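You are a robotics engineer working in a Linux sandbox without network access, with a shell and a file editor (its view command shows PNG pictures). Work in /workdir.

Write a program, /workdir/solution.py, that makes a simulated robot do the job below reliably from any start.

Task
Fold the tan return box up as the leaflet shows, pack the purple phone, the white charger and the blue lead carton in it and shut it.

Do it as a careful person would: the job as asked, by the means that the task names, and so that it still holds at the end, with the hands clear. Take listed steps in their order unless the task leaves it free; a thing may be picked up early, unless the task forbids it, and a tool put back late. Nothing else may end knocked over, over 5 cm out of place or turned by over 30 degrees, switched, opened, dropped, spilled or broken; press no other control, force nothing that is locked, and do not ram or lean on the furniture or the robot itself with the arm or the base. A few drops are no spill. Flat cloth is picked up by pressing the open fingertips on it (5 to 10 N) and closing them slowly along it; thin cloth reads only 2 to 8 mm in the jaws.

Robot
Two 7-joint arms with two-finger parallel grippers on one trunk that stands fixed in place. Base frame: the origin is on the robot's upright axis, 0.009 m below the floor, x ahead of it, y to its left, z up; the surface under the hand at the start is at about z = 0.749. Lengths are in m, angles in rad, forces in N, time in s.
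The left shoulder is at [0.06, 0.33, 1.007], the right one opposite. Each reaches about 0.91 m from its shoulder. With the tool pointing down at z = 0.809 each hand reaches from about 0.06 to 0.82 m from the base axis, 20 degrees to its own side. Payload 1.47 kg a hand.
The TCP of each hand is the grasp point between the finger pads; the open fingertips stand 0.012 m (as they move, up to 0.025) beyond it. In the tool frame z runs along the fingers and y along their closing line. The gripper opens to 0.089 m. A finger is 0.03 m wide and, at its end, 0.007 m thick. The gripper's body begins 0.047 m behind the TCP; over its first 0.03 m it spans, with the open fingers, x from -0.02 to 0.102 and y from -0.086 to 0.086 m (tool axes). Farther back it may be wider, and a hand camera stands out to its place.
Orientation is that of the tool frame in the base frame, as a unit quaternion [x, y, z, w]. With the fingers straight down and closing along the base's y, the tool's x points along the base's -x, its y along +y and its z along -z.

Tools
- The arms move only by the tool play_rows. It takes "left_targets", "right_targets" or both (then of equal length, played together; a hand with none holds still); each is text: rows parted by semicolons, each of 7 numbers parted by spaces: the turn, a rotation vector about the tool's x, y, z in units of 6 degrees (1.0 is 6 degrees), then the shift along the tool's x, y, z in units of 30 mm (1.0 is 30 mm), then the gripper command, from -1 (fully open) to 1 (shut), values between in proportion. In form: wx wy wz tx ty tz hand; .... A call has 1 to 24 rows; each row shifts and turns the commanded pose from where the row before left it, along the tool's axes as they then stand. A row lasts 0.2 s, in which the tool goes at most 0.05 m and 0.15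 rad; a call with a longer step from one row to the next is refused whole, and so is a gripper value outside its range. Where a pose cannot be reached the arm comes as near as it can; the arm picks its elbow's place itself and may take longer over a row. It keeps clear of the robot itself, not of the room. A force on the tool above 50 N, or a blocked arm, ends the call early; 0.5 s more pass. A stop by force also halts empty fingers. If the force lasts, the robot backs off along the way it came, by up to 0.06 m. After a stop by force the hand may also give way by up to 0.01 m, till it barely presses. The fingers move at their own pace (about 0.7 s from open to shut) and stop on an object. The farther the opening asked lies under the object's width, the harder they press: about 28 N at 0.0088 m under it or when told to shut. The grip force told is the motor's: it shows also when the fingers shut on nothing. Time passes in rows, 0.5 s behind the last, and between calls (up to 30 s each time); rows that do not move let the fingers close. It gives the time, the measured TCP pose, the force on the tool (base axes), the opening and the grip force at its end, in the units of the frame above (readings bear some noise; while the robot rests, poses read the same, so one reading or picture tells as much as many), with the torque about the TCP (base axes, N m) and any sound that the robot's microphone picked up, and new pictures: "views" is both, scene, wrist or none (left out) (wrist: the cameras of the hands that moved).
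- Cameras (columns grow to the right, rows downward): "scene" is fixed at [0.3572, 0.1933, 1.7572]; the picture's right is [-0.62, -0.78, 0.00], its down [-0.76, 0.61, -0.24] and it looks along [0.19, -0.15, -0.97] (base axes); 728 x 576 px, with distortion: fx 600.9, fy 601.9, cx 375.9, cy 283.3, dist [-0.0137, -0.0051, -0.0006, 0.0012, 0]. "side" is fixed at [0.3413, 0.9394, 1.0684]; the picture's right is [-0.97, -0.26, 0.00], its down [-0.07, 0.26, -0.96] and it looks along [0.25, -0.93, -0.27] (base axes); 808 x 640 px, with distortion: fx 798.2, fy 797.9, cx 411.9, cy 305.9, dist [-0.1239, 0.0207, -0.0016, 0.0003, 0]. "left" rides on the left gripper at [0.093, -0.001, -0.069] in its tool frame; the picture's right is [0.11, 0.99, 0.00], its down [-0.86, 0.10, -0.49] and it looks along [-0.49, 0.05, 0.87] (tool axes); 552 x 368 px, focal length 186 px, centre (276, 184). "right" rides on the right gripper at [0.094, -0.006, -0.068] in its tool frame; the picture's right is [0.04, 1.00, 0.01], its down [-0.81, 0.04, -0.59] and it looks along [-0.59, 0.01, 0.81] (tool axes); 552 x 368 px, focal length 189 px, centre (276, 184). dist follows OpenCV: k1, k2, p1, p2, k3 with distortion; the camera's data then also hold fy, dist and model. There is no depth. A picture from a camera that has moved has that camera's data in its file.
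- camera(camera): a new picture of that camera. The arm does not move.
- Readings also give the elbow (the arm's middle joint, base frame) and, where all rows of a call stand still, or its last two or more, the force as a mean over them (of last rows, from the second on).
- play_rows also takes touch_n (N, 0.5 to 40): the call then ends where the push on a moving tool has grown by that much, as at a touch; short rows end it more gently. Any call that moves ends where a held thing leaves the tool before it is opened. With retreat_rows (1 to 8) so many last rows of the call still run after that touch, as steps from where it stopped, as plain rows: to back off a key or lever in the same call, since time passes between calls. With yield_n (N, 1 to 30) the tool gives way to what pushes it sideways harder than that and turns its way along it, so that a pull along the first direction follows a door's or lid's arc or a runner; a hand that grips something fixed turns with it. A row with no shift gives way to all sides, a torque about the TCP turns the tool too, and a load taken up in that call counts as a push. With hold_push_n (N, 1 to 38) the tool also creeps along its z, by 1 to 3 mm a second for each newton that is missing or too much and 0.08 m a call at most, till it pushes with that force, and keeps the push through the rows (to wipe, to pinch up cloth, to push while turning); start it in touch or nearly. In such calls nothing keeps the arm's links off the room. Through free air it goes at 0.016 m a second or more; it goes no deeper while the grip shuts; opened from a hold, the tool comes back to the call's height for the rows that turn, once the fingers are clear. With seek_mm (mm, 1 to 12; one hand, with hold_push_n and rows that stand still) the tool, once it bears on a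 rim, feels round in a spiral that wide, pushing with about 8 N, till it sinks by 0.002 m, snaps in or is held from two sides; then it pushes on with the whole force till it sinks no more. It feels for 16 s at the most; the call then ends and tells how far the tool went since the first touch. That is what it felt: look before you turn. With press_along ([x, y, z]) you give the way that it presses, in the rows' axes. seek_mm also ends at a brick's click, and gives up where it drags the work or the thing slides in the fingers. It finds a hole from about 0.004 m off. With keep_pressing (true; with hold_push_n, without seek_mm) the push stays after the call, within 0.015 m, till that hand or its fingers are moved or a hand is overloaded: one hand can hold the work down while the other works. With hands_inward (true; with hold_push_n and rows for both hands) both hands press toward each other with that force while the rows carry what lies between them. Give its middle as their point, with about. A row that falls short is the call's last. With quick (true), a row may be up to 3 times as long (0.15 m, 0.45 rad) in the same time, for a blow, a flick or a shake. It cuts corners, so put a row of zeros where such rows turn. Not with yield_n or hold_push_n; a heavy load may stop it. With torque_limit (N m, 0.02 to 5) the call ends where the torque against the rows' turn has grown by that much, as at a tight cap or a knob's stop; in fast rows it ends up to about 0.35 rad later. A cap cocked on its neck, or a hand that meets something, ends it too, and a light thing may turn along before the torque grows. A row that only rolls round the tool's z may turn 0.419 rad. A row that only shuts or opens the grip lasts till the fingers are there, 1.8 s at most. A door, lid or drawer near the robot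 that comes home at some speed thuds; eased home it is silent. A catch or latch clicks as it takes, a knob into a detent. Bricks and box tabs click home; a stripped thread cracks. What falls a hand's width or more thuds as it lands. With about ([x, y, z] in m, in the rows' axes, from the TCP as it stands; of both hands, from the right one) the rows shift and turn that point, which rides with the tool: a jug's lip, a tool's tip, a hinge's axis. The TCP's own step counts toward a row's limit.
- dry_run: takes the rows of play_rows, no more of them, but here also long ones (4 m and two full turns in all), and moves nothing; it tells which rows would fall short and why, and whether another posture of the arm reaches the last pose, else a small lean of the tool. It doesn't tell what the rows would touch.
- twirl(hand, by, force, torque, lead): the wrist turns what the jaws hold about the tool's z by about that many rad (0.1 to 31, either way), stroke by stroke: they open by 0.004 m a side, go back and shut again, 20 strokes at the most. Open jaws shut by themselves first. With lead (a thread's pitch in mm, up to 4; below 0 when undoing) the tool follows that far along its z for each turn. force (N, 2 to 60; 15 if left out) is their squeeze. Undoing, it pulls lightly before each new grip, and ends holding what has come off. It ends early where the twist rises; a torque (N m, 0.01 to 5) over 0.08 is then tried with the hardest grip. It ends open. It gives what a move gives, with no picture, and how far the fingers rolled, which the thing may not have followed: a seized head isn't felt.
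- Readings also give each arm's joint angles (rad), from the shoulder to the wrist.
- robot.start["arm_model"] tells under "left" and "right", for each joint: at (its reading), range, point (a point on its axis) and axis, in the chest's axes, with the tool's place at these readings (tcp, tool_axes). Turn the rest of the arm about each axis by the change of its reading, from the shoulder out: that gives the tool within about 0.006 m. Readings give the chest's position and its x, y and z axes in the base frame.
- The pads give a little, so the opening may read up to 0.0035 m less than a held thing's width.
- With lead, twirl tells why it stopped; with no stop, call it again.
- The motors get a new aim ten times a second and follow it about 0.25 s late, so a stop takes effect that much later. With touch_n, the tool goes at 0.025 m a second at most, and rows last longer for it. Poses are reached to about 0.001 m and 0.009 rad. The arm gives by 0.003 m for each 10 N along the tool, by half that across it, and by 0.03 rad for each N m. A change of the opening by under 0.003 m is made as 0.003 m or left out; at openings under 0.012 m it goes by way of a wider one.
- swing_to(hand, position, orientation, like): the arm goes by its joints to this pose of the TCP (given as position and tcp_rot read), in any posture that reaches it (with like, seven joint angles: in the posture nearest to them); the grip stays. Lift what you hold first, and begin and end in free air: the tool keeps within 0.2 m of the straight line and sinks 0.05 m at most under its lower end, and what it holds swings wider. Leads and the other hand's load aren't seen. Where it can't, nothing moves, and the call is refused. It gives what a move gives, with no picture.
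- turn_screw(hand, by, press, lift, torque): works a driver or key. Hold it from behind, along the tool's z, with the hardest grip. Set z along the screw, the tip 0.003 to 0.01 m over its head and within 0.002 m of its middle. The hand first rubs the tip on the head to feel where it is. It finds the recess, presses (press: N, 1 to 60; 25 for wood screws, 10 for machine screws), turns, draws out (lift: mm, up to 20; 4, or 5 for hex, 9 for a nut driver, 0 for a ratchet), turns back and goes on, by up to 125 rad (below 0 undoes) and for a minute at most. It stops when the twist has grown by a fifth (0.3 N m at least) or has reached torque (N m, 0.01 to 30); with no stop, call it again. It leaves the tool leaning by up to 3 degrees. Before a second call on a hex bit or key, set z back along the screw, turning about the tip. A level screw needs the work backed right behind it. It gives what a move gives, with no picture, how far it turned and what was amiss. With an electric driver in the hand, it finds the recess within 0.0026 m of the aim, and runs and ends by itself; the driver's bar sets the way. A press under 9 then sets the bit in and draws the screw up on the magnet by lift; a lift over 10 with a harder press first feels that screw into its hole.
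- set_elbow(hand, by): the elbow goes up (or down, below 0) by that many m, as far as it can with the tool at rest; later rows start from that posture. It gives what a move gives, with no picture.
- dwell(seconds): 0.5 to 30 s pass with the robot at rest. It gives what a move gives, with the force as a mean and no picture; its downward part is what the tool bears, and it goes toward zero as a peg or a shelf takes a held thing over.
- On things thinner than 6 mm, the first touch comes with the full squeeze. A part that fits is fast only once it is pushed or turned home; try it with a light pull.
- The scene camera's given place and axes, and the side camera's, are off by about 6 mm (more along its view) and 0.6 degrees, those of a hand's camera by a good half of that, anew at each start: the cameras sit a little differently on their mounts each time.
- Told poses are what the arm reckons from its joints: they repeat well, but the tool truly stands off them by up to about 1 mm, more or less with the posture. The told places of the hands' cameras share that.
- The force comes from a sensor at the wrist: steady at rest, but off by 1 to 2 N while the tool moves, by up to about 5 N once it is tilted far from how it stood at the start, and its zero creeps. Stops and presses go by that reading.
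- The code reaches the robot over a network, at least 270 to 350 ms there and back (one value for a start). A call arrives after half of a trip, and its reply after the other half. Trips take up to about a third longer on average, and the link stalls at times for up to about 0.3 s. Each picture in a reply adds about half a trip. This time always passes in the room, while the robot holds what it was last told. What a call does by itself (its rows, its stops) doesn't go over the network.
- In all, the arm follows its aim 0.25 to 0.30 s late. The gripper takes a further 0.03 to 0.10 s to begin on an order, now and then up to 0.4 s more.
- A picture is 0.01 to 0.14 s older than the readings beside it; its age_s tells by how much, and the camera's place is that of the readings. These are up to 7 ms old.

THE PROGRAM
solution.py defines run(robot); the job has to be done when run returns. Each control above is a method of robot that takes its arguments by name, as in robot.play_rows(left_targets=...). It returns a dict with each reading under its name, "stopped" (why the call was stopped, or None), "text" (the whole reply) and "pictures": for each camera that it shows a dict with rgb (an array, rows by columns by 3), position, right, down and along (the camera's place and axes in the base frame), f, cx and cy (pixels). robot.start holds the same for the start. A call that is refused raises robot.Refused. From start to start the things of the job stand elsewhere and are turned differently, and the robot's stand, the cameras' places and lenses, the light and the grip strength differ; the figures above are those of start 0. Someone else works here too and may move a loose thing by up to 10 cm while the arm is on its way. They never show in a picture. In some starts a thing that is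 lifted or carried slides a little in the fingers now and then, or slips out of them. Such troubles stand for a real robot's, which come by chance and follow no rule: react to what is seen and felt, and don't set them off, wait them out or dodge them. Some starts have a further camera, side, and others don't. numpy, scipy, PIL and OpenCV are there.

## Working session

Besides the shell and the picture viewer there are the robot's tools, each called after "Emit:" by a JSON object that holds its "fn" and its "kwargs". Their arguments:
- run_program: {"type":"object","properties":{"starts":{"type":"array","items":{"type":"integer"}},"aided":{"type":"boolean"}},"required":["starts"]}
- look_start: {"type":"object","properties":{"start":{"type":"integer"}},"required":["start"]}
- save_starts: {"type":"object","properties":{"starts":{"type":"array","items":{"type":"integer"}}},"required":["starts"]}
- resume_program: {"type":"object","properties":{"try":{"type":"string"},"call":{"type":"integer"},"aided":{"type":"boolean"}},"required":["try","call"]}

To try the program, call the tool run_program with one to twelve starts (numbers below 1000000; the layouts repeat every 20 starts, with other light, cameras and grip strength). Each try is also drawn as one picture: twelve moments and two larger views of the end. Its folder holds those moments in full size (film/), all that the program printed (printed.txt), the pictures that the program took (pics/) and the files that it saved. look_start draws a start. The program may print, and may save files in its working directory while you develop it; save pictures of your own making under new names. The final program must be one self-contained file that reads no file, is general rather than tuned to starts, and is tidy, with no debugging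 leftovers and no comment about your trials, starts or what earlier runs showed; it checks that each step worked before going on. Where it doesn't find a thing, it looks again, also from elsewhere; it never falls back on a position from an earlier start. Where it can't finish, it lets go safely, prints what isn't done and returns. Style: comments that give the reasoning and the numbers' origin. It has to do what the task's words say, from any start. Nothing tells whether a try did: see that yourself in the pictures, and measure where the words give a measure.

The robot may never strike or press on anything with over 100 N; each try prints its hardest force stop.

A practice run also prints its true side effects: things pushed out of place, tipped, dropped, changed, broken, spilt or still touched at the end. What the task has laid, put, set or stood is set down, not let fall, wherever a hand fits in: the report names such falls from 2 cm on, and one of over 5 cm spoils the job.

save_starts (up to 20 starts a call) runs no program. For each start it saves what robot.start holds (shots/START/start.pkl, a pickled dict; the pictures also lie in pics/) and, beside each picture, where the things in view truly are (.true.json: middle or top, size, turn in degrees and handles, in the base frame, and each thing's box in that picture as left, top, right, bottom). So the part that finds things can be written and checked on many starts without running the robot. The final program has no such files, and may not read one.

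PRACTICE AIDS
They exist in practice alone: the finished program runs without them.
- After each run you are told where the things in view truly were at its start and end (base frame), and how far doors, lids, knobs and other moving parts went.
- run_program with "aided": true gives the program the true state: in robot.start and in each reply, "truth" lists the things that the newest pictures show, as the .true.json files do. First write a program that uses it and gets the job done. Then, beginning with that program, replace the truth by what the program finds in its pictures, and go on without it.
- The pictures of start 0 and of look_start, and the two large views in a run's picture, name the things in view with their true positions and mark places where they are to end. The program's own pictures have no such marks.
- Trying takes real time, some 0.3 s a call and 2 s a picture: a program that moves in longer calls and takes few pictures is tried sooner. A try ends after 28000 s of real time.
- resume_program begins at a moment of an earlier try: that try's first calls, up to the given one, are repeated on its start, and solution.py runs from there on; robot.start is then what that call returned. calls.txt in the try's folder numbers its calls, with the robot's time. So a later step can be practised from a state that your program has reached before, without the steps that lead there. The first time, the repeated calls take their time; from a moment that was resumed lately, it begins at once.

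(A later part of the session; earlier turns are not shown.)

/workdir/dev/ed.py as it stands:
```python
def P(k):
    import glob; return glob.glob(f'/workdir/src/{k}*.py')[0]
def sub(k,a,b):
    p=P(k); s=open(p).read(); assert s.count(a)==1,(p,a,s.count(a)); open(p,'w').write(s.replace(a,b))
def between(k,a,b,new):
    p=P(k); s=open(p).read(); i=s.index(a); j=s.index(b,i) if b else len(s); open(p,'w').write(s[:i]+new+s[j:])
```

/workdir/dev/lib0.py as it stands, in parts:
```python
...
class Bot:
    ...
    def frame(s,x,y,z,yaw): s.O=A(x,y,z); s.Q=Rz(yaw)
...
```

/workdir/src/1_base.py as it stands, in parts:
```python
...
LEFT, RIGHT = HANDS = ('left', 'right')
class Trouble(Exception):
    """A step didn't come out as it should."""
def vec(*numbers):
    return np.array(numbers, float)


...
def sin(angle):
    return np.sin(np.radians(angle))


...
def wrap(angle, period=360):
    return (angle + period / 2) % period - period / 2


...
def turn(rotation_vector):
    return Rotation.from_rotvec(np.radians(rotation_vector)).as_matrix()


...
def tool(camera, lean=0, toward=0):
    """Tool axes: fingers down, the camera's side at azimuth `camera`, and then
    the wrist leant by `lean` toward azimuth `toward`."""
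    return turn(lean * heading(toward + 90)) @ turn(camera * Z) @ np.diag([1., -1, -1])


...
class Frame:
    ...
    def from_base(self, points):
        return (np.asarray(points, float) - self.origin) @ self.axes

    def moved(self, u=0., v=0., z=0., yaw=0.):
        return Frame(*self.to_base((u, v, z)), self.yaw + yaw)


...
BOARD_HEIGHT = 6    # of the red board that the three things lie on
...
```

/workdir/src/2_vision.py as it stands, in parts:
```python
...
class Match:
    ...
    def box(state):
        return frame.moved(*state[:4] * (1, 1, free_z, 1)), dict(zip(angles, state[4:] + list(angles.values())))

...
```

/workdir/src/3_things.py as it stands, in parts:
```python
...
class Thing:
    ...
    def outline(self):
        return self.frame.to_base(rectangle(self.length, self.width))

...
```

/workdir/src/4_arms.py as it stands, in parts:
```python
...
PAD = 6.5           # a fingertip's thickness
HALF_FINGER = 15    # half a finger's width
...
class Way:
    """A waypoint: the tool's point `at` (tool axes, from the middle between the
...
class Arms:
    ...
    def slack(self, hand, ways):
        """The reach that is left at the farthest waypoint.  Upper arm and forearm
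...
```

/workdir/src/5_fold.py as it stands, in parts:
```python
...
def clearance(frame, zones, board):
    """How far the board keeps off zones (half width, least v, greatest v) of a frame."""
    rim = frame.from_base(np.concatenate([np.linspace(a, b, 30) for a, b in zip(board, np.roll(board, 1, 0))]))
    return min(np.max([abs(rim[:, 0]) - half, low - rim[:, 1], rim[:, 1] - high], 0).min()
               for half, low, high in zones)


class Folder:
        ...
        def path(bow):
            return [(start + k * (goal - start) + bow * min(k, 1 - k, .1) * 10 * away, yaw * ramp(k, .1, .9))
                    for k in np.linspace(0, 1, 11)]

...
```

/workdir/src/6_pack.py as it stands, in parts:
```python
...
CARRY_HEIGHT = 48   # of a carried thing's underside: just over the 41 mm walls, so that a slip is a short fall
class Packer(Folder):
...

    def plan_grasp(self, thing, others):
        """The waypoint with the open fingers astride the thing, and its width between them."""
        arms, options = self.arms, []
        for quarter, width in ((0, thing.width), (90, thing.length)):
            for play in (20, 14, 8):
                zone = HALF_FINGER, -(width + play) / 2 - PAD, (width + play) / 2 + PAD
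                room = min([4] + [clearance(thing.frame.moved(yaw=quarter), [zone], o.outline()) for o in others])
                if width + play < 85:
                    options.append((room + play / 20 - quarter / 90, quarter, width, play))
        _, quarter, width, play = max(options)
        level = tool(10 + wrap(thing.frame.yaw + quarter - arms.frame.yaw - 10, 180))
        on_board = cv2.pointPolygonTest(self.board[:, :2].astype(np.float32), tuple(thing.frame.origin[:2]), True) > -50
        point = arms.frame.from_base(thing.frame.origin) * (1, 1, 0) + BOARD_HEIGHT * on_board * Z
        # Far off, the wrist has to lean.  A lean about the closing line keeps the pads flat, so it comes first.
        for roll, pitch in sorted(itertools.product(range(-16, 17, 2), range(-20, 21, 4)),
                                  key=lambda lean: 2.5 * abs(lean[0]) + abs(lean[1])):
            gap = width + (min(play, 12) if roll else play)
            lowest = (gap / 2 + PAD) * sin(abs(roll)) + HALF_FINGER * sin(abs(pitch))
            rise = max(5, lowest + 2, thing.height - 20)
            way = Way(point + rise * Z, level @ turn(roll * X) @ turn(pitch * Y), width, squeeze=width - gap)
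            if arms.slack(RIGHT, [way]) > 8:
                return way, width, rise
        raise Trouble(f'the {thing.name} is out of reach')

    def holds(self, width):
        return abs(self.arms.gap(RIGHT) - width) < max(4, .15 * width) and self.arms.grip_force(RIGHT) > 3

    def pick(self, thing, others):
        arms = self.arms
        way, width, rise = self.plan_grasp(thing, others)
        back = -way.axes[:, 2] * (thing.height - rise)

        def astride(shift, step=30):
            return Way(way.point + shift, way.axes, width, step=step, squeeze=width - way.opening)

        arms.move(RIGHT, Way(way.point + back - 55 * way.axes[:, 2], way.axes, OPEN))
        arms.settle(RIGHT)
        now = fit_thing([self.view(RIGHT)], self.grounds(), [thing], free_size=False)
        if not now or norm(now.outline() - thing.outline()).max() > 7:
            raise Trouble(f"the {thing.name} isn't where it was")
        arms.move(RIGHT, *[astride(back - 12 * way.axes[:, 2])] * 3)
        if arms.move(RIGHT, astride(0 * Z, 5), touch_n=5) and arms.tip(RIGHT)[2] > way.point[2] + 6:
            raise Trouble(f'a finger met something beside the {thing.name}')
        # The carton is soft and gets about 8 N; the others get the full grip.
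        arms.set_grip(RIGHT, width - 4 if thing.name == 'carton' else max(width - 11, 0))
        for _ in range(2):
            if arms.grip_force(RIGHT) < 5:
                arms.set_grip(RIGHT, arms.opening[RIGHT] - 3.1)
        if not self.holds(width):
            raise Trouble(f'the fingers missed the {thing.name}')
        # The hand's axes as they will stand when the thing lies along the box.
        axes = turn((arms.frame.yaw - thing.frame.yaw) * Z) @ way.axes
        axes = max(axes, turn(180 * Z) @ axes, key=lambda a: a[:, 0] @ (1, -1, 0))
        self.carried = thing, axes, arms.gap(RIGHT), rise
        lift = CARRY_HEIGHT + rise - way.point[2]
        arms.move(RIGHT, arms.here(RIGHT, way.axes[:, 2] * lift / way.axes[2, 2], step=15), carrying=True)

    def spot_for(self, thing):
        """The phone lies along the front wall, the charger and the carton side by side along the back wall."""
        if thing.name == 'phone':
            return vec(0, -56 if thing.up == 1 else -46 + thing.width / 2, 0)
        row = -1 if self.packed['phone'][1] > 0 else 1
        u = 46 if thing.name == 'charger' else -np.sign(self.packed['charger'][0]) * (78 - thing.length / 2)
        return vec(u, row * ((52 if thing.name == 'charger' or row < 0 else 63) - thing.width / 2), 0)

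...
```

```bash
cd /workdir && ./t - 117 400
```

```text
[119] hover R:0.5,-135.8,99.2 F0.3,0.1,0.0 g43.7/0 | LBE=88 LFE=88 LS=88 RBE=91 RFE=89 RS=85 | box 0.9,-0.8 0
   look err [ 0.  -0.4] -0.22 FW=0(0.2) WT=0(-0.0) IW=0(-0.0)
[122] raise_front R:0.8,-117.5,31.2 F0.6,-13.0,6.2 g45.8/7 | IW=18 WT=29 | box 0.3,0.5 0
[123] raise_front R:-0.2,-140.6,15.9 F0.7,-0.3,-0.1 g44.1/0 | IW=5 WT=12 | box 0.5,1.5 0
[124] raise_front R:-1.0,-79.7,65.6 F-0.2,-2.7,-0.8 g44.4/1 | FW=50 IW=12 WT=24 | box 0.5,1.5 0
[125] raise_front R:-1.4,-23.1,56.2 F0.7,-1.7,6.3 g44.4/1 | FW=91 IW=17 LFE=91 RFE=93 WT=48 | box 0.5,1.5 0
[126] wait l:-0.1,46.7,3.9 F-1.5,2.1,35.8 g0.0/14 r:-1.6,-22.9,54.7 F1.2,-1.5,4.9 g44.4/1 | WT=51 | box 0.5,1.5 0
[127] raise_front R:-0.9,-96.5,88.3 F0.5,-0.6,-0.4 g44.1/0 | FW=50 IW=6 LFE=88 RFE=89 WT=26 | box 0.5,1.5 0
   look err [-0.2 -0.1] -0.33 FW=50(49.7) WT=31(25.7) IW=0(6.3)
[130] roll_front R:-0.7,-43.4,44.7 F0.8,-3.1,3.7 g0.0/22 | FW=91 IW=16 LFE=96 RFE=97 WT=70 | box 0.4,0.2 1
[131] roll_front R:-0.6,-47.3,17.8 F-0.5,9.0,10.2 g0.0/21 | IW=54 LFE=92 LS=91 RFE=92 RS=91 WT=98 | box 0.4,0.2 1
[132] wait l:-0.3,45.1,3.9 F-0.9,1.5,35.4 g0.0/15 r:-0.4,-48.8,17.6 F-1.1,6.5,10.7 g0.0/21 | FW=88 IW=57 LFE=89 RFE=89 | box 0.4,0.2 1
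[133] roll_front R:-0.3,-111.9,79.1 F-0.1,-0.4,-0.1 g0.0/22 | FW=52 IW=29 LS=88 RS=87 WT=56 | box 0.4,0.2 1
   look err [ 1.2 -1.7] -0.27 FW=55(52.0) WT=57(55.7) IW=27(29.4)
[136] lock_front R:0.5,-53.0,52.0 F0.4,-2.8,0.8 g60.5/1 | FW=82 | box -1.0,2.1 1
[137] lock_front R:-2.5,-57.7,30.9 F1.1,-0.8,2.5 g34.7/1 | FW=88 IW=37 WT=78 | box -1.0,2.1 1
[138] lock_front R:-2.0,-58.4,3.2 F-0.4,2.0,0.8 g34.7/1 | IW=49 RS=89 WT=88 | box -1.2,1.1 1
[139] lock_front R:-1.7,-60.1,3.1 F-2.3,0.4,1.2 g28.3/8 | IW=57 WT=92 | box -1.2,1.1 1
[140] lock_front R:-1.4,-63.3,3.4 F-0.9,3.1,0.5 g22.0/14 | IW=71 WT=89 | box -1.2,1.1 1
[141] lock_front R:-1.6,-66.5,3.6 F-1.7,2.0,0.3 g16.1/13 | IW=96 WT=74 | box -1.2,1.1 1
[142] lock_front R:-1.5,-69.7,3.6 F-0.5,2.6,1.0 g9.1/13 | FW=90 IW=109 WT=71 | box -1.2,1.1 1
[143] lock_front R:-0.3,-72.4,3.6 F0.3,-0.7,-0.1 g23.4/0 | IW=102 WT=77 | box -1.2,1.1 1
[144] lock_front R:-0.9,-71.4,56.1 F0.1,-0.6,-0.4 g23.4/0 |  | box -1.2,1.1 1
[145] lock_front R:-0.5,-68.5,40.6 F-3.5,-1.5,25.0 g0.0/22 | IW=91 WT=88 | box -1.2,1.1 1 heard: click, click
[146] lock_front R:-1.3,-68.9,97.7 F0.2,-0.7,-0.6 g0.0/23 |  | box -1.2,1.1 1
   look err [1.  0.4] -0.66 FW=90(89.2) WT=86(88.3) IW=94(90.6)
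===== bring the box nearer
[149] let_go L:-2.2,45.2,88.5 F-0.2,-0.2,0.3 g0.0/16 |  | box -1.4,-0.3 1
[150] slide L:0.1,40.0,149.3 F-0.2,0.0,0.4 g59.8/0 R:-0.9,-422.8,203.4 F0.5,-0.6,-0.3 g30.1/0 |  | box -1.4,-0.3 1
   look err [ 0.  -0.7] -0.18 FW=89(89.2) WT=86(88.3) IW=94(90.6)
[153] feel L:0.7,0.0,18.7 F-0.2,0.2,0.7 g59.8/0 |  | box -0.4,0.8 0
[154] feel L:0.5,0.4,2.7 F-0.3,0.6,0.7 g59.8/0 |  | box 0.6,0.6 0 stopped in row 8 (left hand): the force on the tool changed by as much as was asked; the commanded pose now lies on the row's line, as far along
[155] feel L:0.3,0.1,2.5 F1.2,0.7,7.9 g60.9/1 |  | box 0.6,0.6 0
[156] slide L:-2.5,-90.9,71.7 F-0.3,0.2,0.6 g58.8/0 |  | box -2.8,-72.9 -1
[157] slide L:-0.1,39.7,149.6 F-0.3,0.2,0.4 g58.8/0 R:-1.2,-330.1,204.0 F0.6,-0.3,-0.3 g30.1/0 |  | box -0.1,18.0 -0
   look err [-0.1 -0.8] -0.11 FW=89(89.2) WT=86(88.3) IW=94(90.7)
[160] feel L:-0.3,-0.3,19.7 F-0.2,0.3,0.6 g59.2/0 |  | box 0.1,0.7 1
[161] feel L:0.2,-0.7,3.0 F-0.6,0.6,1.5 g58.8/0 |  | box 0.1,0.7 1 stopped in row 8 (left hand): the force on the tool changed by as much as was asked; the commanded pose now lies on the row's line, as far alon
[162] feel L:-0.3,-0.0,2.7 F1.6,-0.3,8.2 g59.8/2 |  | box 0.1,0.7 1
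[163] slide L:-0.5,-16.1,71.9 F0.0,0.1,0.8 g58.8/0 |  | box -0.6,-11.3 1
[164] slide L:-0.8,41.2,148.5 F-0.4,0.5,0.2 g58.8/0 R:-0.2,-330.4,203.2 F0.2,-0.8,0.0 g30.1/0 |  | box -1.1,6.0 -0
   look err [ 0.1 -0.4] 0.09 FW=89(89.2) WT=86(88.3) IW=94(90.7)
===== fold the lid's right wing
[167] hold L:-20.5,270.0,170.5 F-0.1,0.1,0.3 g30.1/0 R:0.6,149.0,89.6 F1.4,-0.2,-0.1 g0.0/23 |  | box -0.2,0.1 0
   look err [-1.7  0.2] -0.25 FW=89(89.2) WT=86(88.3) IW=94(90.7)
[170] hold R:-0.6,149.7,5.9 F-4.5,-4.5,27.0 g0.0/22 |  | box 1.7,0.3 0
[171] hover L:82.1,213.5,100.6 F-0.4,0.1,0.5 g80.1/0 |  | box 1.7,0.3 0
   look err [-0.9  0.3] -0.12 RW=0(0.1)
[174] pinch L:82.8,213.0,1.0 F0.1,-0.7,9.0 g81.2/4 |  | box 0.8,0.1 0
[175] pinch L:85.2,213.4,1.5 F0.2,0.4,2.4 g68.3/2 |  | box 0.8,0.1 0 stopped in row 1 (left hand): the held thing left the tool; the commanded pose is now the measured one
[176] pinch L:85.1,213.2,1.2 F0.7,-0.0,14.8 g72.1/5 R:-1.1,149.8,5.7 F-4.2,-3.9,28.4 g0.0/23 |  | box 0.8,0.1 0
[177] pinch L:84.4,213.2,8.3 F-0.2,0.2,0.3 g80.5/0 | RW=9 | box 0.8,0.1 0
[178] bend L:102.5,213.0,3.8 F-0.9,0.0,1.9 g43.7/0 | RW=12 | box 0.8,0.1 0
[179] bend L:61.5,213.1,21.7 F4.7,-0.5,3.0 g44.4/3 | RW=105 | box 0.8,0.1 0
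[180] wait l:61.4,213.1,21.7 F4.3,-0.4,3.1 g44.4/3 r:-1.8,150.3,5.8 F-6.2,-4.6,29.2 g0.0/22 |  | box 0.8,0.1 0
[181] bend L:82.6,213.5,65.2 F-0.3,-0.1,0.1 g43.7/0 | RW=57 | box 0.8,0.1 0
[182] overbend L:72.6,213.4,5.0 F3.7,-0.7,6.9 g0.0/22 | RW=172 | box 0.8,0.1 0
[183] wait l:72.6,213.4,5.0 F3.6,-0.4,7.0 g0.0/22 r:-1.7,150.3,5.8 F-5.7,-4.5,29.1 g0.0/22 |  | box 0.8,0.1 0
[184] overbend L:105.1,213.0,64.3 F-0.6,-0.1,0.1 g0.0/22 | RW=98 | box 0.8,0.1 0
[185] hover L:-1.1,213.5,99.5 F-0.3,-0.1,0.3 g0.0/22 |  | box 0.8,0.1 0
   look err [-1.9 -0. ] -0.26 RW=97(98.2)
===== fold the lid's left wing
[188] hover L:-84.0,213.2,99.1 F0.0,0.0,0.4 g80.1/0 |  | box 1.7,-0.1 0
   look err [-2.1 -0.1] -0.27 LW=0(0.1)
[191] pinch L:-82.6,213.6,-0.3 F1.0,-0.2,7.7 g81.2/4 |  | box 1.8,0.1 0
[192] pinch L:-81.5,213.7,0.1 F-1.0,1.1,14.0 g72.4/12 |  | box 2.7,-0.1 0
[193] pinch L:-84.6,213.6,8.6 F-0.1,-0.1,0.2 g79.4/0 | LW=14 | box 2.7,-0.1 0
[194] bend L:-102.6,213.5,3.4 F-0.3,0.1,0.5 g43.7/0 |  | box 2.7,-0.1 0
[195] bend L:-62.1,213.0,22.3 F-5.8,-0.0,3.4 g44.8/3 | LW=98 | box 2.9,0.9 0
[196] wait l:-61.8,213.0,22.3 F-5.3,-0.1,3.3 g44.8/2 r:1.8,151.2,5.6 F-2.6,-1.7,27.3 g0.0/23 |  | box 2.9,0.9 0
[197] bend L:-83.3,213.3,66.1 F-0.1,-0.3,0.9 g43.7/0 | LW=53 | box 2.9,0.9 0
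[198] overbend L:-72.4,213.6,7.1 F1.6,-0.9,6.5 g0.0/19 | LW=165 | box 2.9,0.9 0
[199] wait l:-72.5,213.6,6.6 F1.6,-0.6,5.8 g0.0/19 r:1.9,151.2,5.6 F-2.3,-1.9,27.4 g0.0/22 | LW=167 | box 2.9,0.9 0
[200] overbend L:-106.0,214.1,64.3 F-0.3,-0.1,0.3 g0.0/19 | LW=94 | box 2.9,0.9 0
[201] hover L:-0.1,214.1,99.6 F-0.5,0.1,0.1 g0.0/19 |  | box 2.9,0.9 0
   look err [-2.1 -0.3] -0.34 LW=97(94.3)
===== fold the lid's flap
[204] fold_flap L:-2.6,279.3,99.4 F-0.4,-0.4,0.2 g0.0/18 |  | box 2.0,0.4 0
[205] hover L:0.1,281.1,99.0 F-0.2,-0.2,0.1 g43.7/0 |  | box 2.0,0.4 0
[206] hover L:-0.5,244.1,99.1 F0.1,-0.2,0.2 g79.4/0 |  | box 2.0,0.4 0
   look err [-2.1 -0.6] -0.32 F=0(0.2)
[209] pinch L:-0.5,244.5,1.0 F-1.9,0.6,12.8 g81.9/6 |  | box 1.9,0.7 0
[210] pinch L:-0.1,246.9,1.2 F-3.9,3.7,17.6 g72.8/8 |  | box 1.9,0.7 0
[211] pinch L:-0.5,244.5,8.6 F-0.6,-0.3,0.1 g80.5/0 | F=10 | box 2.9,0.5 0
[212] bend L:-0.5,262.9,3.9 F0.1,-0.2,0.8 g44.4/0 | F=12 | box 2.9,0.5 0
[213] bend L:0.1,222.6,22.1 F0.2,4.1,4.0 g45.1/3 | F=105 | box 2.9,0.5 0
[214] wait l:0.1,222.2,22.0 F0.3,3.8,4.1 g45.1/2 r:0.1,150.8,5.6 F-2.0,-1.5,27.2 g0.0/22 |  | box 2.9,0.5 0
[215] bend L:-1.2,243.3,65.5 F-0.4,0.1,-0.1 g44.4/0 | F=57 | box 2.9,0.5 0
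   look err [-2.5 -0.7] -0.35 F=58(57.0)
===== raise the back wall
[218] let_go R:1.0,151.1,89.7 F1.0,0.3,0.1 g0.0/23 |  | box 2.9,0.8 0
[219] hold L:-20.3,270.7,168.6 F-0.3,-0.1,0.4 g30.4/0 R:0.8,-9.3,86.8 F0.3,-0.0,-0.1 g0.0/22 |  | box 2.9,0.8 0
   look err [-2.5 -0.1] -0.45 BW=0(-0.1) LID=0(0.0)
[222] hold R:0.8,-9.3,3.5 F-3.2,-1.5,24.9 g0.0/22 |  | box 2.9,0.0 0
[223] hover L:-0.5,239.8,98.7 F0.4,-0.2,0.5 g44.4/0 |  | box 2.9,0.0 0
   look err [-2.1  0.2] -0.30 BW=0(0.0) LID=0(0.0)
[226] raise_back L:-0.5,250.5,7.9 F0.8,2.1,0.8 g8.4/1 | F=82 | box 2.3,-0.3 0
[227] raise_back L:-0.6,249.6,7.8 F1.1,-1.2,0.3 g3.2/25 | F=90 | box 2.3,-0.3 0
[228] raise_back L:0.5,56.2,184.1 F-0.4,1.8,-6.8 g2.8/25 | BW=90 F=-7 LID=7 | box 2.5,0.7 0
[229] wait l:0.9,55.9,184.4 F0.2,1.8,-6.5 g2.8/25 r:1.2,-9.4,4.2 F-1.9,-1.2,24.4 g0.0/22 |  | box 2.5,0.7 0
[230] raise_back L:0.1,218.4,101.2 F-1.4,1.0,1.3 g2.8/25 | F=99 LID=1 | box 2.5,0.7 0
[231] wait l:0.0,218.6,100.8 F0.9,2.0,2.0 g2.8/25 r:1.1,-9.1,3.7 F-0.8,-0.3,23.6 g0.0/23 |  | box 2.5,0.7 0
[232] raise_back L:0.1,189.7,140.0 F1.9,0.5,0.7 g3.2/25 | BW=48 F=53 | box 2.5,0.7 0
[233] wait l:0.0,190.4,139.6 F0.9,-0.3,-0.2 g2.8/25 r:1.1,-9.2,3.7 F-1.4,-0.3,23.3 g0.0/23 |  | box 2.5,0.7 0
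[234] raise_back L:-0.3,190.5,139.7 F0.1,0.3,0.0 g30.1/0 | BW=42 F=51 | box 2.5,0.7 0
[235] raise_back L:-0.9,259.5,199.7 F-0.2,-0.1,0.1 g30.1/0 |  | box 2.5,0.7 0
   look err [-2.1  1.5] -0.20 BW=46(42.2) LID=0(0.5)
===== pack the phone
[238] let_go R:1.4,-10.7,87.8 F0.4,-0.3,-0.4 g0.0/22 |  | box 2.1,-1.5 -0
[239] pack L:0.1,330.0,198.4 F-0.6,-0.5,0.2 g88.6/0 |  | box 2.1,-1.5 -0
[240] hover R:77.7,-225.2,140.1 F-0.0,-0.7,0.1 g88.9/0 |  | box 2.1,-1.5 -0
[242] hover R:77.9,-224.7,139.6 F0.0,-0.5,-0.2 g88.9/0 |  | box 2.1,-1.5 -0
   found phone [ 645.8 -147.4  737.3] 96 [114.6   7.9  53.6] ([0.646, -0.148, 0.766], 151.0, [0.054, 0.116, 0.008], [0.739, 0.793])
[244] pick R:12.2,-228.9,114.9 F0.2,-0.4,-0.2 g88.9/0 |  | box 2.1,-1.5 -0
[246] pick R:11.9,-229.0,71.7 F0.2,-0.5,0.0 g28.0/0 |  | box 2.1,-1.5 -0
[247] pick R:12.4,-229.1,39.3 F-0.1,-0.8,0.2 g28.0/0 |  | box 2.1,-1.5 -0
[248] pick R:12.2,-229.2,39.1 F-0.7,-0.9,0.1 g8.0/28 |  | box 2.1,-1.5 -0
[249] pick R:12.5,-228.7,81.2 F0.3,-0.8,-1.1 g8.0/28 |  | box 2.1,-1.5 -0
[250] set_down R:0.9,-56.6,80.5 F0.2,-0.4,-1.0 g8.0/29 |  | box 2.1,-1.5 -0
   look err [-3.1  0.4] -0.32 BW=45(42.2) LID=0(0.5)
[253] set_down R:1.7,-56.8,38.6 F0.1,-0.6,0.2 g8.0/28 |  | box 2.7,-0.3 0 stopped in row 13 (right hand): the force on the tool changed by as much as was asked; the commanded pose now lies on the row's line, as
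[254] pack R:2.0,-56.6,40.1 F0.7,0.2,2.4 g15.0/0 |  | box 3.2,-3.4 0
[255] lay_over R:-0.9,-5.1,10.8 F0.2,-0.8,0.1 g30.1/0 |  | box 3.0,-4.4 0
[256] pack R:-0.5,-27.8,110.2 F0.1,-0.3,-0.1 g88.9/0 |  | box 3.0,-4.4 0
===== pack the charger
[258] pack L:-0.6,330.5,199.7 F0.1,0.4,0.0 g88.6/0 |  | box 3.0,-4.4 0
[259] hover R:78.7,-225.3,140.3 F-0.2,-0.5,0.3 g88.9/0 |  | box 3.0,-4.4 0
[261] hover R:78.4,-224.6,140.4 F0.3,-0.5,-0.1 g88.9/0 |  | box 3.0,-4.4 0
   found charger [ 725.2 -113.9  743. ] 61 [45.7 37.9 22.9] ([0.725, -0.114, 0.751], 61.0, [0.047, 0.038, 0.024], [0.739, 0.762])
[263] pick R:96.8,-206.1,84.5 F0.4,-0.7,0.1 g88.9/0 |  | box 3.0,-4.4 0
!!!!! TROUBLE the charger isn't where it was
[265] withdraw L:-0.5,330.6,199.6 F0.0,0.2,0.2 g88.6/0 R:96.6,-205.8,84.1 F0.4,-0.6,-0.2 g88.9/0 |  | box 3.0,-4.4 0
[266] withdraw L:-0.5,330.6,199.6 F0.0,0.3,0.2 g88.6/0 R:89.4,-206.2,130.1 F0.2,-0.3,-0.1 g88.9/0 |  | box 3.0,-4.4 0
[267] withdraw L:-19.9,270.4,169.8 F-0.4,-0.1,0.4 g30.4/0 R:-20.3,-190.8,169.1 F0.3,-0.7,0.0 g29.7/0 |  | box 3.0,-4.4 0
   look err [-1.5 -0.4] -0.19 BW=42(41.2) LID=0(0.2)
[270] pack L:-0.2,330.3,200.1 F-0.1,-0.1,0.0 g88.9/0 |  | box 1.9,0.7 0
[271] hover R:78.0,-220.2,139.2 F0.4,-1.0,0.0 g88.9/0 |  | box 1.9,0.7 0
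[273] hover R:77.8,-221.0,139.2 F0.3,-0.6,-0.5 g88.9/0 |  | box 1.9,0.7 0
   found charger [ 684.1 -173.1  742.4] 60 [46.  38.1 23. ] ([0.684, -0.174, 0.751], 60.0, [0.047, 0.038, 0.024], [0.739, 0.762])
[275] pick R:46.3,-253.1,84.1 F0.5,-0.6,0.2 g88.9/0 |  | box 1.9,0.7 0
[277] pick R:46.1,-253.1,43.0 F0.4,-0.7,0.3 g58.1/0 |  | box 1.9,0.7 0
[278] pick R:46.2,-253.2,13.0 F0.2,-0.4,0.0 g58.1/0 |  | box 1.9,0.7 0
[279] pick R:46.2,-253.4,10.5 F0.4,-1.1,0.5 g38.5/28 |  | box 1.9,0.7 0
[280] pick R:45.4,-253.1,51.6 F0.2,-0.7,-0.7 g38.5/29 |  | box 1.9,0.7 0
[281] set_down R:44.3,23.0,53.1 F0.0,-0.6,-0.1 g38.5/28 |  | box 1.9,0.7 0 right hand out of reach, approached as far as the arm can: row 10 (row 10: the arm is stretched; short by 0.009 m and 0.017 rad)
!!!!! TROUBLE right hand out of reach, approached as far as the arm can: row 10 (row 10: the arm is stretched; short by 0.009 m and 0.017 rad)
[282] withdraw L:-0.3,329.9,200.8 F-0.3,0.1,0.1 g88.9/0 |  | box 1.9,0.7 0
[283] withdraw L:-0.3,329.9,200.8 F-0.1,0.0,0.0 g88.9/0 |  | box 1.9,0.7 0
[284] withdraw L:-20.4,269.9,170.5 F-0.3,0.3,0.1 g30.1/0 |  | box 1.9,0.7 0
```

```bash
cd /workdir && cat src/3_things.py
```

```text
# ---------------------------------------------------------------- seeing the three things

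# Usual length, width and thickness; each thing may be some percent larger or smaller as a whole.
SIZES = {'phone': (124, 58, 8.5), 'charger': (44, 36.5, 22), 'carton': (82, 46.5, 18)}
EDGE_RADII = {'phone': 4, 'charger': 4, 'carton': 1}
COMPASS = np.array([heading(angle)[:2] for angle in range(0, 360, 10)]).T


class Thing:
    """A block with its measure number `up` upright.  `frame` lies under its
    middle, with x along its longer level side."""

    def __init__(self, name, up, frame, scale=1.):
        self.name, self.up, self.frame, self.scale = name, up, frame, scale
        size = scale * vec(*SIZES[name])
        (self.length, self.width), self.height = np.delete(size, up), size[up]

    def outline(self):
        return self.frame.to_base(rectangle(self.length, self.width))

    def extents(self, view):
        """How far its image reaches in each direction of the compass."""
        radius = EDGE_RADII[self.name]
        core = rectangle(self.length - 2 * radius, self.width - 2 * radius)
        corners = self.frame.to_base(np.r_[core + radius * Z, core + (self.height - radius) * Z])
        rounding = radius * view.focus[0] / np.maximum((corners - view.eye) @ view.axes[:, 2], 1)
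        return (view.project(corners) @ COMPASS + rounding[:, None]).max(0)


def filled(view, pixels):
    mask = np.zeros(view.grey.shape, np.uint8)
    return cv2.fillConvexPoly(mask, cv2.convexHull(np.clip(pixels, -9999, 9999).round().astype(np.int32)), 1)


def thing_mask(view, name, grounds):
    """The pixels that may be the thing.  The white charger shows by its colour
    only before the `grounds`, the outlines of the board and the box."""
    if name == 'phone':
        mask = (view.yellow < -.33) & (view.warm > .08) & (view.rgb[..., 2] > .14 * view.white)
    elif name == 'carton':
        mask = (view.warm + view.yellow < -.25) & (view.warm < -.03) & (view.rgb[..., 2] > .14 * view.white)
    else:
        ground = cv2.erode(np.max([filled(view, view.project(g)) for g in grounds], 0), np.ones((7, 7)))
        mask = (ground > 0) & (abs(view.warm - .03) < .1) & (abs(view.yellow) < .09) & (view.lit > 0)
        mask = cv2.morphologyEx(mask.astype(np.uint8), cv2.MORPH_OPEN, np.ones((5, 5)))
    return cv2.medianBlur(mask.astype(np.uint8), 3)


def patch_extents(view, mask, middle, radius):
    """The extents of the largest patch round the line of sight to a point, or None."""
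    pixels = np.c_[columns, rows]
    labels = cv2.connectedComponents(cv2.dilate(mask, np.ones((3, 3))))[1][rows, columns]
    near = norm(np.cross(view.rays(pixels), middle - view.eye)) < radius
    if near.sum() < 30:
        return None
    return (pixels[labels == np.bincount(labels[near]).argmax()] @ COMPASS).max(0) + 1.3


def fit_thing(views, grounds, guesses, free_size=True):
    """The block that best explains the patches, or None where none does.

    Glare, the phone's black screen and things in front take bites out of a
    patch, so extents that disagree count for little.
    """
    name, middle = guesses[0].name, guesses[0].frame.to_base(12 * Z)
    seen = [(view, patch_extents(view, thing_mask(view, name, grounds), middle, SIZES[name][0] / 2)) for view in views]
    seen = [pair for pair in seen if pair[1] is not None]
    if len(seen) < 1 + free_size:
        return None

    def changed(guess, change):
        return Thing(name, guess.up, guess.frame.moved(*change[:4]), guess.scale + change[4] / 100)

    def errors(change, guess):
        thing = changed(guess, change)
        return np.concatenate([thing.extents(view) - extents for view, extents in seen]
                              + [change[[2, 4]] * (.25 if free_size else 20)])

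    fits = []
    for guess in guesses:
        rough = least_squares(errors, np.zeros(5), loss='soft_l1', max_nfev=15, args=(guess,))
        fits.append((least_squares(errors, rough.x, loss='cauchy', max_nfev=15, args=(guess,)), guess))
    fit, guess = min(fits, key=lambda pair: pair[0].cost)
    thing = changed(guess, fit.x)
    return thing if np.mean(abs(fit.fun) < 2) > .55 and abs(thing.scale - 1) < .17 else None


def find_thing(views, name, grounds, table):
    """Seek a thing where the views agree on its colour, round the frame `table`."""
    steps = np.arange(-400., 400, 4)
    points = table.to_base(plane(steps, steps, BOARD_HEIGHT + 12))
    votes = sum(np.sqrt(cv2.blur(sample(thing_mask(view, name, grounds), view.project(points)), (9, 9)).clip(0))
                for view in views)
    for _ in range(3):
        spot = points[np.unravel_index(votes.argmax(), votes.shape)]
        thing = fit_thing(views, grounds, [Thing(name, up, Frame(*spot - 12 * Z, yaw)) for yaw in (0, 45, 90, 135)
                                           for up in range(3) if SIZES[name][up] < 60])
        if thing:
            return thing
        votes[norm(points - spot) < 50] = 0
    return None
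```

```bash
cd /workdir && python3 - <<'E'
import sys; sys.path.insert(0,'dev')
from ed import *
between(6,"    def plan_grasp(","    def holds(",'''    def plan_grasp(self, thing, others):
        """The waypoint with the open fingers astride the thing, its width between them, the
        fingertips' height over its underside, and the hand's axes once it lies along the box."""
        arms, options = self.arms, []
        for quarter, width in ((0, thing.width), (90, thing.length)):
            for play in (20, 14, 8):
                zone = HALF_FINGER, -(width + play) / 2 - PAD, (width + play) / 2 + PAD
                room = min([4] + [clearance(thing.frame.moved(yaw=quarter), [zone], o.outline()) for o in others])
                if width + play < 85:
                    options.append((room + play / 20 - quarter / 90, quarter, width, play))
        _, quarter, width, play = max(options)
        on_board = cv2.pointPolygonTest(self.board[:, :2].astype(np.float32), tuple(thing.frame.origin[:2]), True) > -50
        point = arms.frame.from_base(thing.frame.origin) * (1, 1, 0) + BOARD_HEIGHT * on_board * Z
        cameras = [c for c in wrap(thing.frame.yaw + quarter - arms.frame.yaw + vec(0, 180)) if -125 < c < 135]
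        # Far off, the wrist has to lean.  A lean about the closing line keeps the pads flat, so it comes first.
        for camera, roll, pitch in sorted(itertools.product(cameras, range(-16, 17, 2), range(-20, 21, 4)),
                                          key=lambda option: abs(vec(*option)) @ (.02, 2.5, 1)):
            gap = width + (min(play, 12) if roll else play)
            lowest = (gap / 2 + PAD) * sin(abs(roll)) + HALF_FINGER * sin(abs(pitch))
            rise, lean = max(5, lowest + 2, thing.height - 20), turn(roll * X) @ turn(pitch * Y)
            way = Way(point + rise * Z, tool(camera) @ lean, width, squeeze=width - gap)
            over_box = Way(self.spot_for(thing) + (CARRY_HEIGHT + rise) * Z, tool(-quarter) @ lean, width)
            # Over the box, the hand must not lean on the half-open lid.
            if over_box.axes[1, 2] > -sin(9) and arms.slack(RIGHT, [way, over_box]) > 8:
                return way, width, rise, over_box.axes
        raise Trouble(f'the {thing.name} is out of reach')

''')
sub(6,"way, width, rise = self.plan_grasp","way, width, rise, axes = self.plan_grasp")
between(6,"        # The hand's axes as they will stand","        self.carried = thing, axes","")
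E
./mk e1 63 charger
```

```text
resume 063_start4 call 257
```

Emit:
{"fn": "resume_program", "kwargs": {"try": "063_start4", "call": 257, "aided": true}}

```text
start 4: the program ran to its end; ended at 643 s after 60 calls; force stops 0; side effects: none; picture: runs/064_start4/film.png
truly, at the start (base frame, m): tan return box middle [0.631, 0.17, 0.735], turned 11.0 degrees; purple phone middle [0.646, -0.148, 0.766], turned 151.0 degrees; tan return box inside top [0.631, 0.172, 0.736], turned 11.0 degrees; white charger middle [0.725, -0.114, 0.751], turned 61.0 degrees; blue lead carton middle [0.799, -0.127, 0.748], turned 89.0 degrees; red job board middle [0.719, -0.139, 0.745], turned 109.0 degrees; tan return box left side middle [0.52, 0.149, 0.735], turned to 0.0 degrees (shut 90.0, open 0.0); tan return box left back ear middle [0.503, 0.24, 0.735], turned to 0.0 degrees (shut 90.0, open 0.0); tan return box left front ear middle [0.537, 0.056, 0.735], turned to 0.0 degrees (shut 90.0, open 0.0); tan return box inner wall middle [0.656, 0.035, 0.735], turned to 0.0 degrees (shut 90.0, open 0.0); tan return box wall top middle [0.652, 0.056, 0.735], turned to 0.0 degrees (shut 90.0, open 0.0); tan return box left lid wing middle [0.495, 0.331, 0.735], turned to 0.0 degrees (shut 90.0, open 0.0); tan return box front wall middle [0.648, 0.078, 0.735], turned to -0.0 degrees (shut 90.0, open 0.0); tan return box back wall middle [0.614, 0.262, 0.735], turned to -0.0 degrees (shut 90.0, open 0.0)
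truly, at the end (base frame, m): tan return box middle [0.602, 0.071, 0.735], turned 9.0 degrees; purple phone middle [0.609, 0.035, 0.74], turned 99.0 degrees; tan return box inside top [0.602, 0.073, 0.736], turned 9.0 degrees; white charger middle [0.641, 0.111, 0.748], turned 9.0 degrees; blue lead carton middle [0.672, -0.023, 0.765], turned 161.0 degrees; tan return box lid flap middle [0.57, 0.274, 0.866], turned to 51.1 degrees (shut 90.0, open 0.0); tan return box lid middle [0.578, 0.224, 0.805], turned to 0.2 degrees (shut 90.0, open 0.0); tan return box left lid wing middle [0.491, 0.202, 0.818], turned to 94.2 degrees (shut 90.0, open 0.0); tan return box wall top middle [0.613, 0.001, 0.773], turned to 88.3 degrees (shut 90.0, open 0.0); tan return box right lid wing middle [0.665, 0.23, 0.817], turned to 98.1 degrees (shut 90.0, open 0.0); tan return box front wall middle [0.613, -0.003, 0.754], turned to 89.2 degrees (shut 90.0, open 0.0); tan return box inner wall middle [0.612, 0.004, 0.754], turned to 90.6 degrees (shut 90.0, open 0.0); tan return box left front ear middle [0.543, -0.01, 0.754], turned to 89.5 degrees (shut 90.0, open 0.0); red job board middle [0.719, -0.139, 0.745], turned 109.0 degrees; tan return box right front ear middle [0.683, 0.012, 0.754], turned to 89.5 degrees (shut 90.0, open 0.0); tan return box back wall middle [0.588, 0.158, 0.747], turned to 41.2 degrees (shut 90.0, open 0.0)
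truly, parts that move: tan return box left side turns from 90 (shut) to 0 (open) degrees: 0 at the start, 0 to 90.7 on the way, 88.8 at the end; tan return box left back ear turns from 90 (shut) to 0 (open) degrees: 0 at the start, 0 to 89.5 on the way, 88.3 at the end; tan return box left front ear turns from 90 (shut) to 0 (open) degrees: 0 at the start, 0 to 95.6 on the way, 89.5 at the end; tan return box inner wall turns from 90 (shut) to 0 (open) degrees: 0 at the start, 0 to 109.1 on the way, 90.6 at the end; tan return box wall top turns from 90 (shut) to 0 (open) degrees: 0 at the start, 0 to 98.4 on the way, 88.3 at the end; tan return box left lid wing turns from 90 (shut) to 0 (open) degrees: 0 at the start, 0 to 166.9 on the way, 94.2 at the end; tan return box front wall turns from 90 (shut) to 0 (open) degrees: -0 at the start, -0 to 91 on the way, 89.2 at the end; tan return box back wall turns from 90 (shut) to 0 (open) degrees: -0 at the start, -0.1 to 90 on the way, 41.2 at the end
  at call 265
Trying to pack the charger: the charger isn't where it was.
  at call 300
Trying to pack the carton: stopped in row 9 (right hand): the held thing left the tool; the commanded pose is now the measured one.
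  at call 314
Trying to pack the carton: a finger met something beside the carton.
Not done: pack the carton; shut the box.
time 643.1 calls 317
```

```bash
cd /workdir && ./t - 257 400 | cut -c1-150
```

```text
[259] pack L:-0.4,330.1,199.7 F0.2,-0.2,0.2 g88.6/0 | BW=41 F=51 FW=89 IW=91 LBE=88 LFE=90 LS=89 RBE=90 RFE=90 RS=89 WT=88 | box 3.0,-4.4 0
[260] hover R:77.9,-224.2,140.1 F0.4,-0.8,-0.2 g88.9/0 | LW=94 RW=98 | box 3.0,-4.4 0
[262] hover R:78.6,-225.3,139.6 F0.2,-1.0,0.1 g88.9/0 |  | box 3.0,-4.4 0
   found charger [ 725.1 -114.   743. ] 61 [45.6 37.8 22.8] ([0.725, -0.114, 0.751], 61.0, [0.047, 0.038, 0.024], [0.739, 0.762])
[264] pick R:93.1,-209.8,84.0 F0.4,-0.9,0.1 g88.9/0 |  | box 3.0,-4.4 0
!!!!! TROUBLE the charger isn't where it was
[266] withdraw L:-0.5,330.2,199.5 F-0.2,0.0,0.3 g88.6/0 R:93.0,-209.3,83.5 F0.3,-0.9,0.0 g88.9/0 |  | box 3.0,-4.4 0
[267] withdraw L:-0.5,330.2,199.6 F-0.1,-0.1,0.0 g88.6/0 R:85.4,-209.6,129.8 F0.1,-0.8,0.1 g88.9/0 |  | box 3.0,-4.4 0
[268] withdraw L:-20.4,270.4,170.1 F-0.1,0.0,0.0 g30.4/0 R:-20.2,-190.4,170.0 F-0.0,-0.7,0.5 g29.7/0 |  | box 3.0,-4.4 0
   look err [-1.4 -0.3] -0.20 BW=42(41.2) LID=0(0.2)
[271] pack L:-0.4,329.8,200.4 F0.2,-0.1,0.1 g88.9/0 |  | box 1.8,0.6 0
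[272] hover R:78.1,-220.7,138.9 F0.3,-0.5,0.2 g88.9/0 |  | box 1.8,0.6 0
[274] hover R:77.5,-220.2,139.3 F0.4,-0.4,-0.1 g88.9/0 |  | box 1.8,0.6 0
   found charger [ 684.3 -173.1  742.5] 59 [45.9 38.  22.9] ([0.684, -0.174, 0.751], 60.0, [0.047, 0.038, 0.024], [0.739, 0.762])
[276] pick R:43.2,-257.2,82.5 F0.0,-0.5,0.1 g88.9/0 |  | box 1.8,0.6 0
[278] pick R:44.0,-255.1,42.8 F0.1,-0.6,-0.1 g58.1/0 |  | box 1.8,0.6 0
[279] pick R:46.0,-253.2,12.9 F0.4,-0.7,0.1 g58.1/0 |  | box 1.8,0.6 0
[280] pick R:46.0,-253.2,10.2 F0.1,-0.8,0.0 g38.5/28 |  | box 1.8,0.6 0
[281] pick R:43.6,-255.4,51.8 F0.1,-0.6,-0.7 g38.5/28 |  | box 1.8,0.6 0
[282] set_down R:46.1,31.6,52.4 F0.5,-1.0,-0.3 g38.5/28 |  | box 1.8,0.6 0
   look err [-0.8  1.7] -0.16 BW=44(41.2) LID=0(0.2)
[285] set_down R:45.4,32.8,7.4 F0.2,-0.7,0.3 g38.5/28 |  | box 1.1,-1.3 0 stopped in row 15 (right hand): the force on the tool changed by as much as 
[286] pack R:45.3,32.4,8.1 F0.2,-1.1,0.3 g45.1/0 | RBE=88 | box 1.1,-1.3 0
[287] pack R:0.2,16.4,110.4 F0.3,-0.7,0.1 g88.9/0 |  | box 1.1,-1.3 0
===== pack the carton
[289] pack L:0.5,330.0,200.4 F-0.1,0.1,0.2 g88.9/0 |  | box 1.1,-1.3 0
[290] hover R:77.1,-221.4,140.5 F0.1,-1.1,0.0 g88.9/0 |  | box 1.1,-1.3 0
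[292] hover R:77.1,-221.6,140.4 F0.1,-0.4,0.1 g88.9/0 |  | box 1.1,-1.3 0
   found carton [ 798.  -127.5  739.7] 88 [85.  48.2 18.7] ([0.799, -0.127, 0.748], 89.0, [0.087, 0.049, 0.018], [0.739, 0.757])
[294] pick R:153.0,-229.3,80.2 F0.1,-1.0,0.6 g88.9/0 |  | box 1.1,-1.3 0
[296] pick R:160.6,-228.3,38.6 F-0.1,-1.0,0.6 g59.8/0 |  | box 1.1,-1.3 0
[297] pick R:163.7,-227.6,18.0 F0.1,-0.9,0.3 g59.8/0 |  | box 1.1,-1.3 0
[298] pick R:164.8,-226.9,17.6 F-0.6,-1.1,3.0 g49.3/16 |  | box 1.1,-1.3 0
[299] pick R:156.8,-228.7,58.9 F0.2,-1.0,-0.1 g49.3/16 |  | box 1.1,-1.3 0
[300] set_down R:44.1,-70.8,60.4 F0.2,-0.9,0.8 g42.7/1 |  | box 1.1,-1.3 0 stopped in row 9 (right hand): the held thing left the tool; the commanded 
!!!!! TROUBLE stopped in row 9 (right hand): the held thing left the tool; the commanded pose is now the measured one
[301] withdraw L:0.4,330.1,200.4 F0.1,0.2,0.2 g88.9/0 R:44.0,-71.2,61.8 F0.3,-0.7,0.0 g52.8/0 |  | box 1.1,-1.3 0
[302] withdraw L:0.5,330.1,200.3 F-0.1,0.0,0.2 g88.9/0 R:34.7,-71.5,129.8 F0.0,-0.6,-0.2 g52.8/0 |  | box 1.1,-1.3 0
[303] withdraw L:-20.2,269.8,169.7 F-0.2,-0.1,0.5 g30.1/0 R:-19.8,-189.7,168.4 F0.1,-0.7,-0.4 g29.7/0 |  | box 1.1,-1.3 0
   look err [-1.7 -0.3] -0.23 BW=43(41.2) LID=0(0.2)
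[306] pack L:0.0,329.4,199.5 F-0.1,0.2,0.1 g88.6/0 |  | box 2.0,0.2 0
[307] hover R:78.2,-220.6,139.8 F0.2,-0.5,0.0 g88.9/0 |  | box 2.0,0.2 0
[309] hover R:77.7,-220.8,139.2 F0.4,-0.7,-0.1 g88.9/0 |  | box 2.0,0.2 0
   found carton [668.6 -21.4 743.9] 162 [88.9 50.4 19.5] ([0.672, -0.022, 0.765], 161.0, [0.087, 0.049, 0.018], [0.733, 0.797])
[311] pick R:54.5,-102.4,79.1 F0.3,-0.9,-0.2 g88.9/0 |  | box 2.0,0.2 0
[313] pick R:53.5,-99.5,42.0 F0.1,-0.6,0.0 g70.7/0 |  | box 2.0,0.2 0
[314] pick R:54.5,-99.5,41.1 F-0.9,-0.9,2.0 g70.7/0 |  | box 2.0,0.2 0 stopped in row 3 (right hand): the force on the tool changed by as much as was 
!!!!! TROUBLE a finger met something beside the carton
[315] withdraw L:-0.1,329.4,199.4 F-0.2,0.0,-0.1 g88.6/0 R:54.0,-100.3,43.3 F0.4,-0.6,0.2 g81.2/0 |  | box 2.0,0.2 0
[316] withdraw L:-0.1,329.4,199.4 F-0.2,0.1,0.1 g88.6/0 R:40.8,-99.4,130.2 F0.3,-0.1,-0.1 g81.2/0 |  | box 2.0,0.2 0
[317] withdraw L:-19.6,271.0,169.8 F-0.2,0.0,0.3 g29.7/0 R:-20.6,-189.5,170.1 F0.5,-0.7,-0.1 g29.7/0 |  | box 2.0,0.2 0
```

```bash
cd /workdir && cat v; ls runs/064_start4/pics | grep png | tail -8; ls runs/064_start4/film
```

```text
#!/usr/bin/env python3
"v run pattern [cols] [scale] [x0 y0 x1 y1]"
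import sys,glob,cv2,numpy as np,re
a=sys.argv
d=sorted(glob.glob('/workdir/runs/*/'))[-1] if a[1]=='-' else glob.glob(f'/workdir/runs/{int(a[1]):03d}_*/')[0]
f=[x for x in sorted(glob.glob(d+'pics/*.png')+glob.glob(d+'*.png')+glob.glob(d+'film/*.png')) if re.search(a[2],x[len(d):]) and '/000_' not in x]
cols=int(a[3]) if len(a)>3 else 3; sc=float(a[4]) if len(a)>4 else 1
ims=[]
for x in f:
    im=cv2.imread(x)
    if len(a)>5: x0,y0,x1,y1=map(int,a[5:9]); im=im[y0:y1,x0:x1]
    im=(255*(im/255.)**.75).astype(np.uint8)
    im=cv2.resize(im,None,fx=sc,fy=sc,interpolation=cv2.INTER_CUBIC if sc>1 else cv2.INTER_AREA); cv2.putText(im,x.split('/')[-1][:-4],(3,14),0,.5,(0,255,0),1); ims.append(im)
h=max(i.shape[0] for i in ims); w=max(i.shape[1] for i in ims); cols=min(cols,len(ims))
o=np.zeros((h*-(-len(ims)//cols),w*cols,3),np.uint8)
for k,i in enumerate(ims): o[k//cols*h:k//cols*h+i.shape[0],k%cols*w:k%cols*w+i.shape[1]]=i
cv2.imwrite('/workdir/dev/a.png',o); print(len(f),o.shape)
340_right.png
342_right.png
344_right.png
353_left.png
354_right.png
357_right.png
360_right.png
362_right.png
00_246s.png
01_278s.png
02_293s.png
03_326s.png
04_365s.png
05_384s.png
06_429s.png
07_453s.png
08_507s.png
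09_564s.png
10_596s.png
11_643s.png
```

```bash
cd /workdir && ./v - '(354|357|360|362)_right' 2 0.9
```

```text
4 (662, 994, 3)
```

View /workdir/dev/a.png

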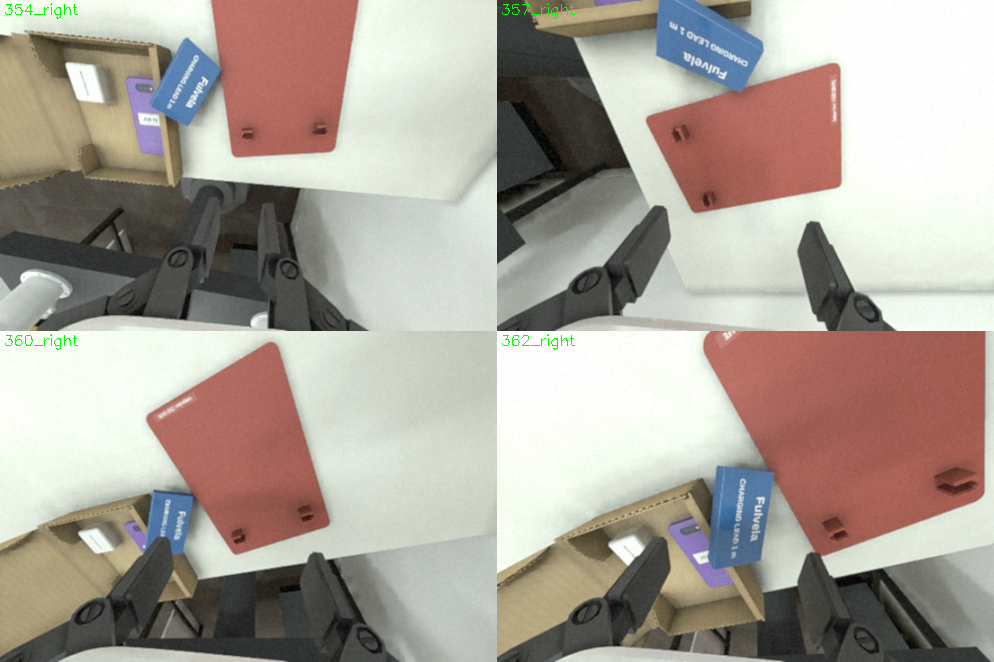

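```bash
cd /workdir
sed -i "s/FROM={frm!r}/FROM={(a[4] if len(a)>4 else frm)!r}/" mk && ./mk e1 64 carton shut
```

```text
resume 064_start4 call 288
```

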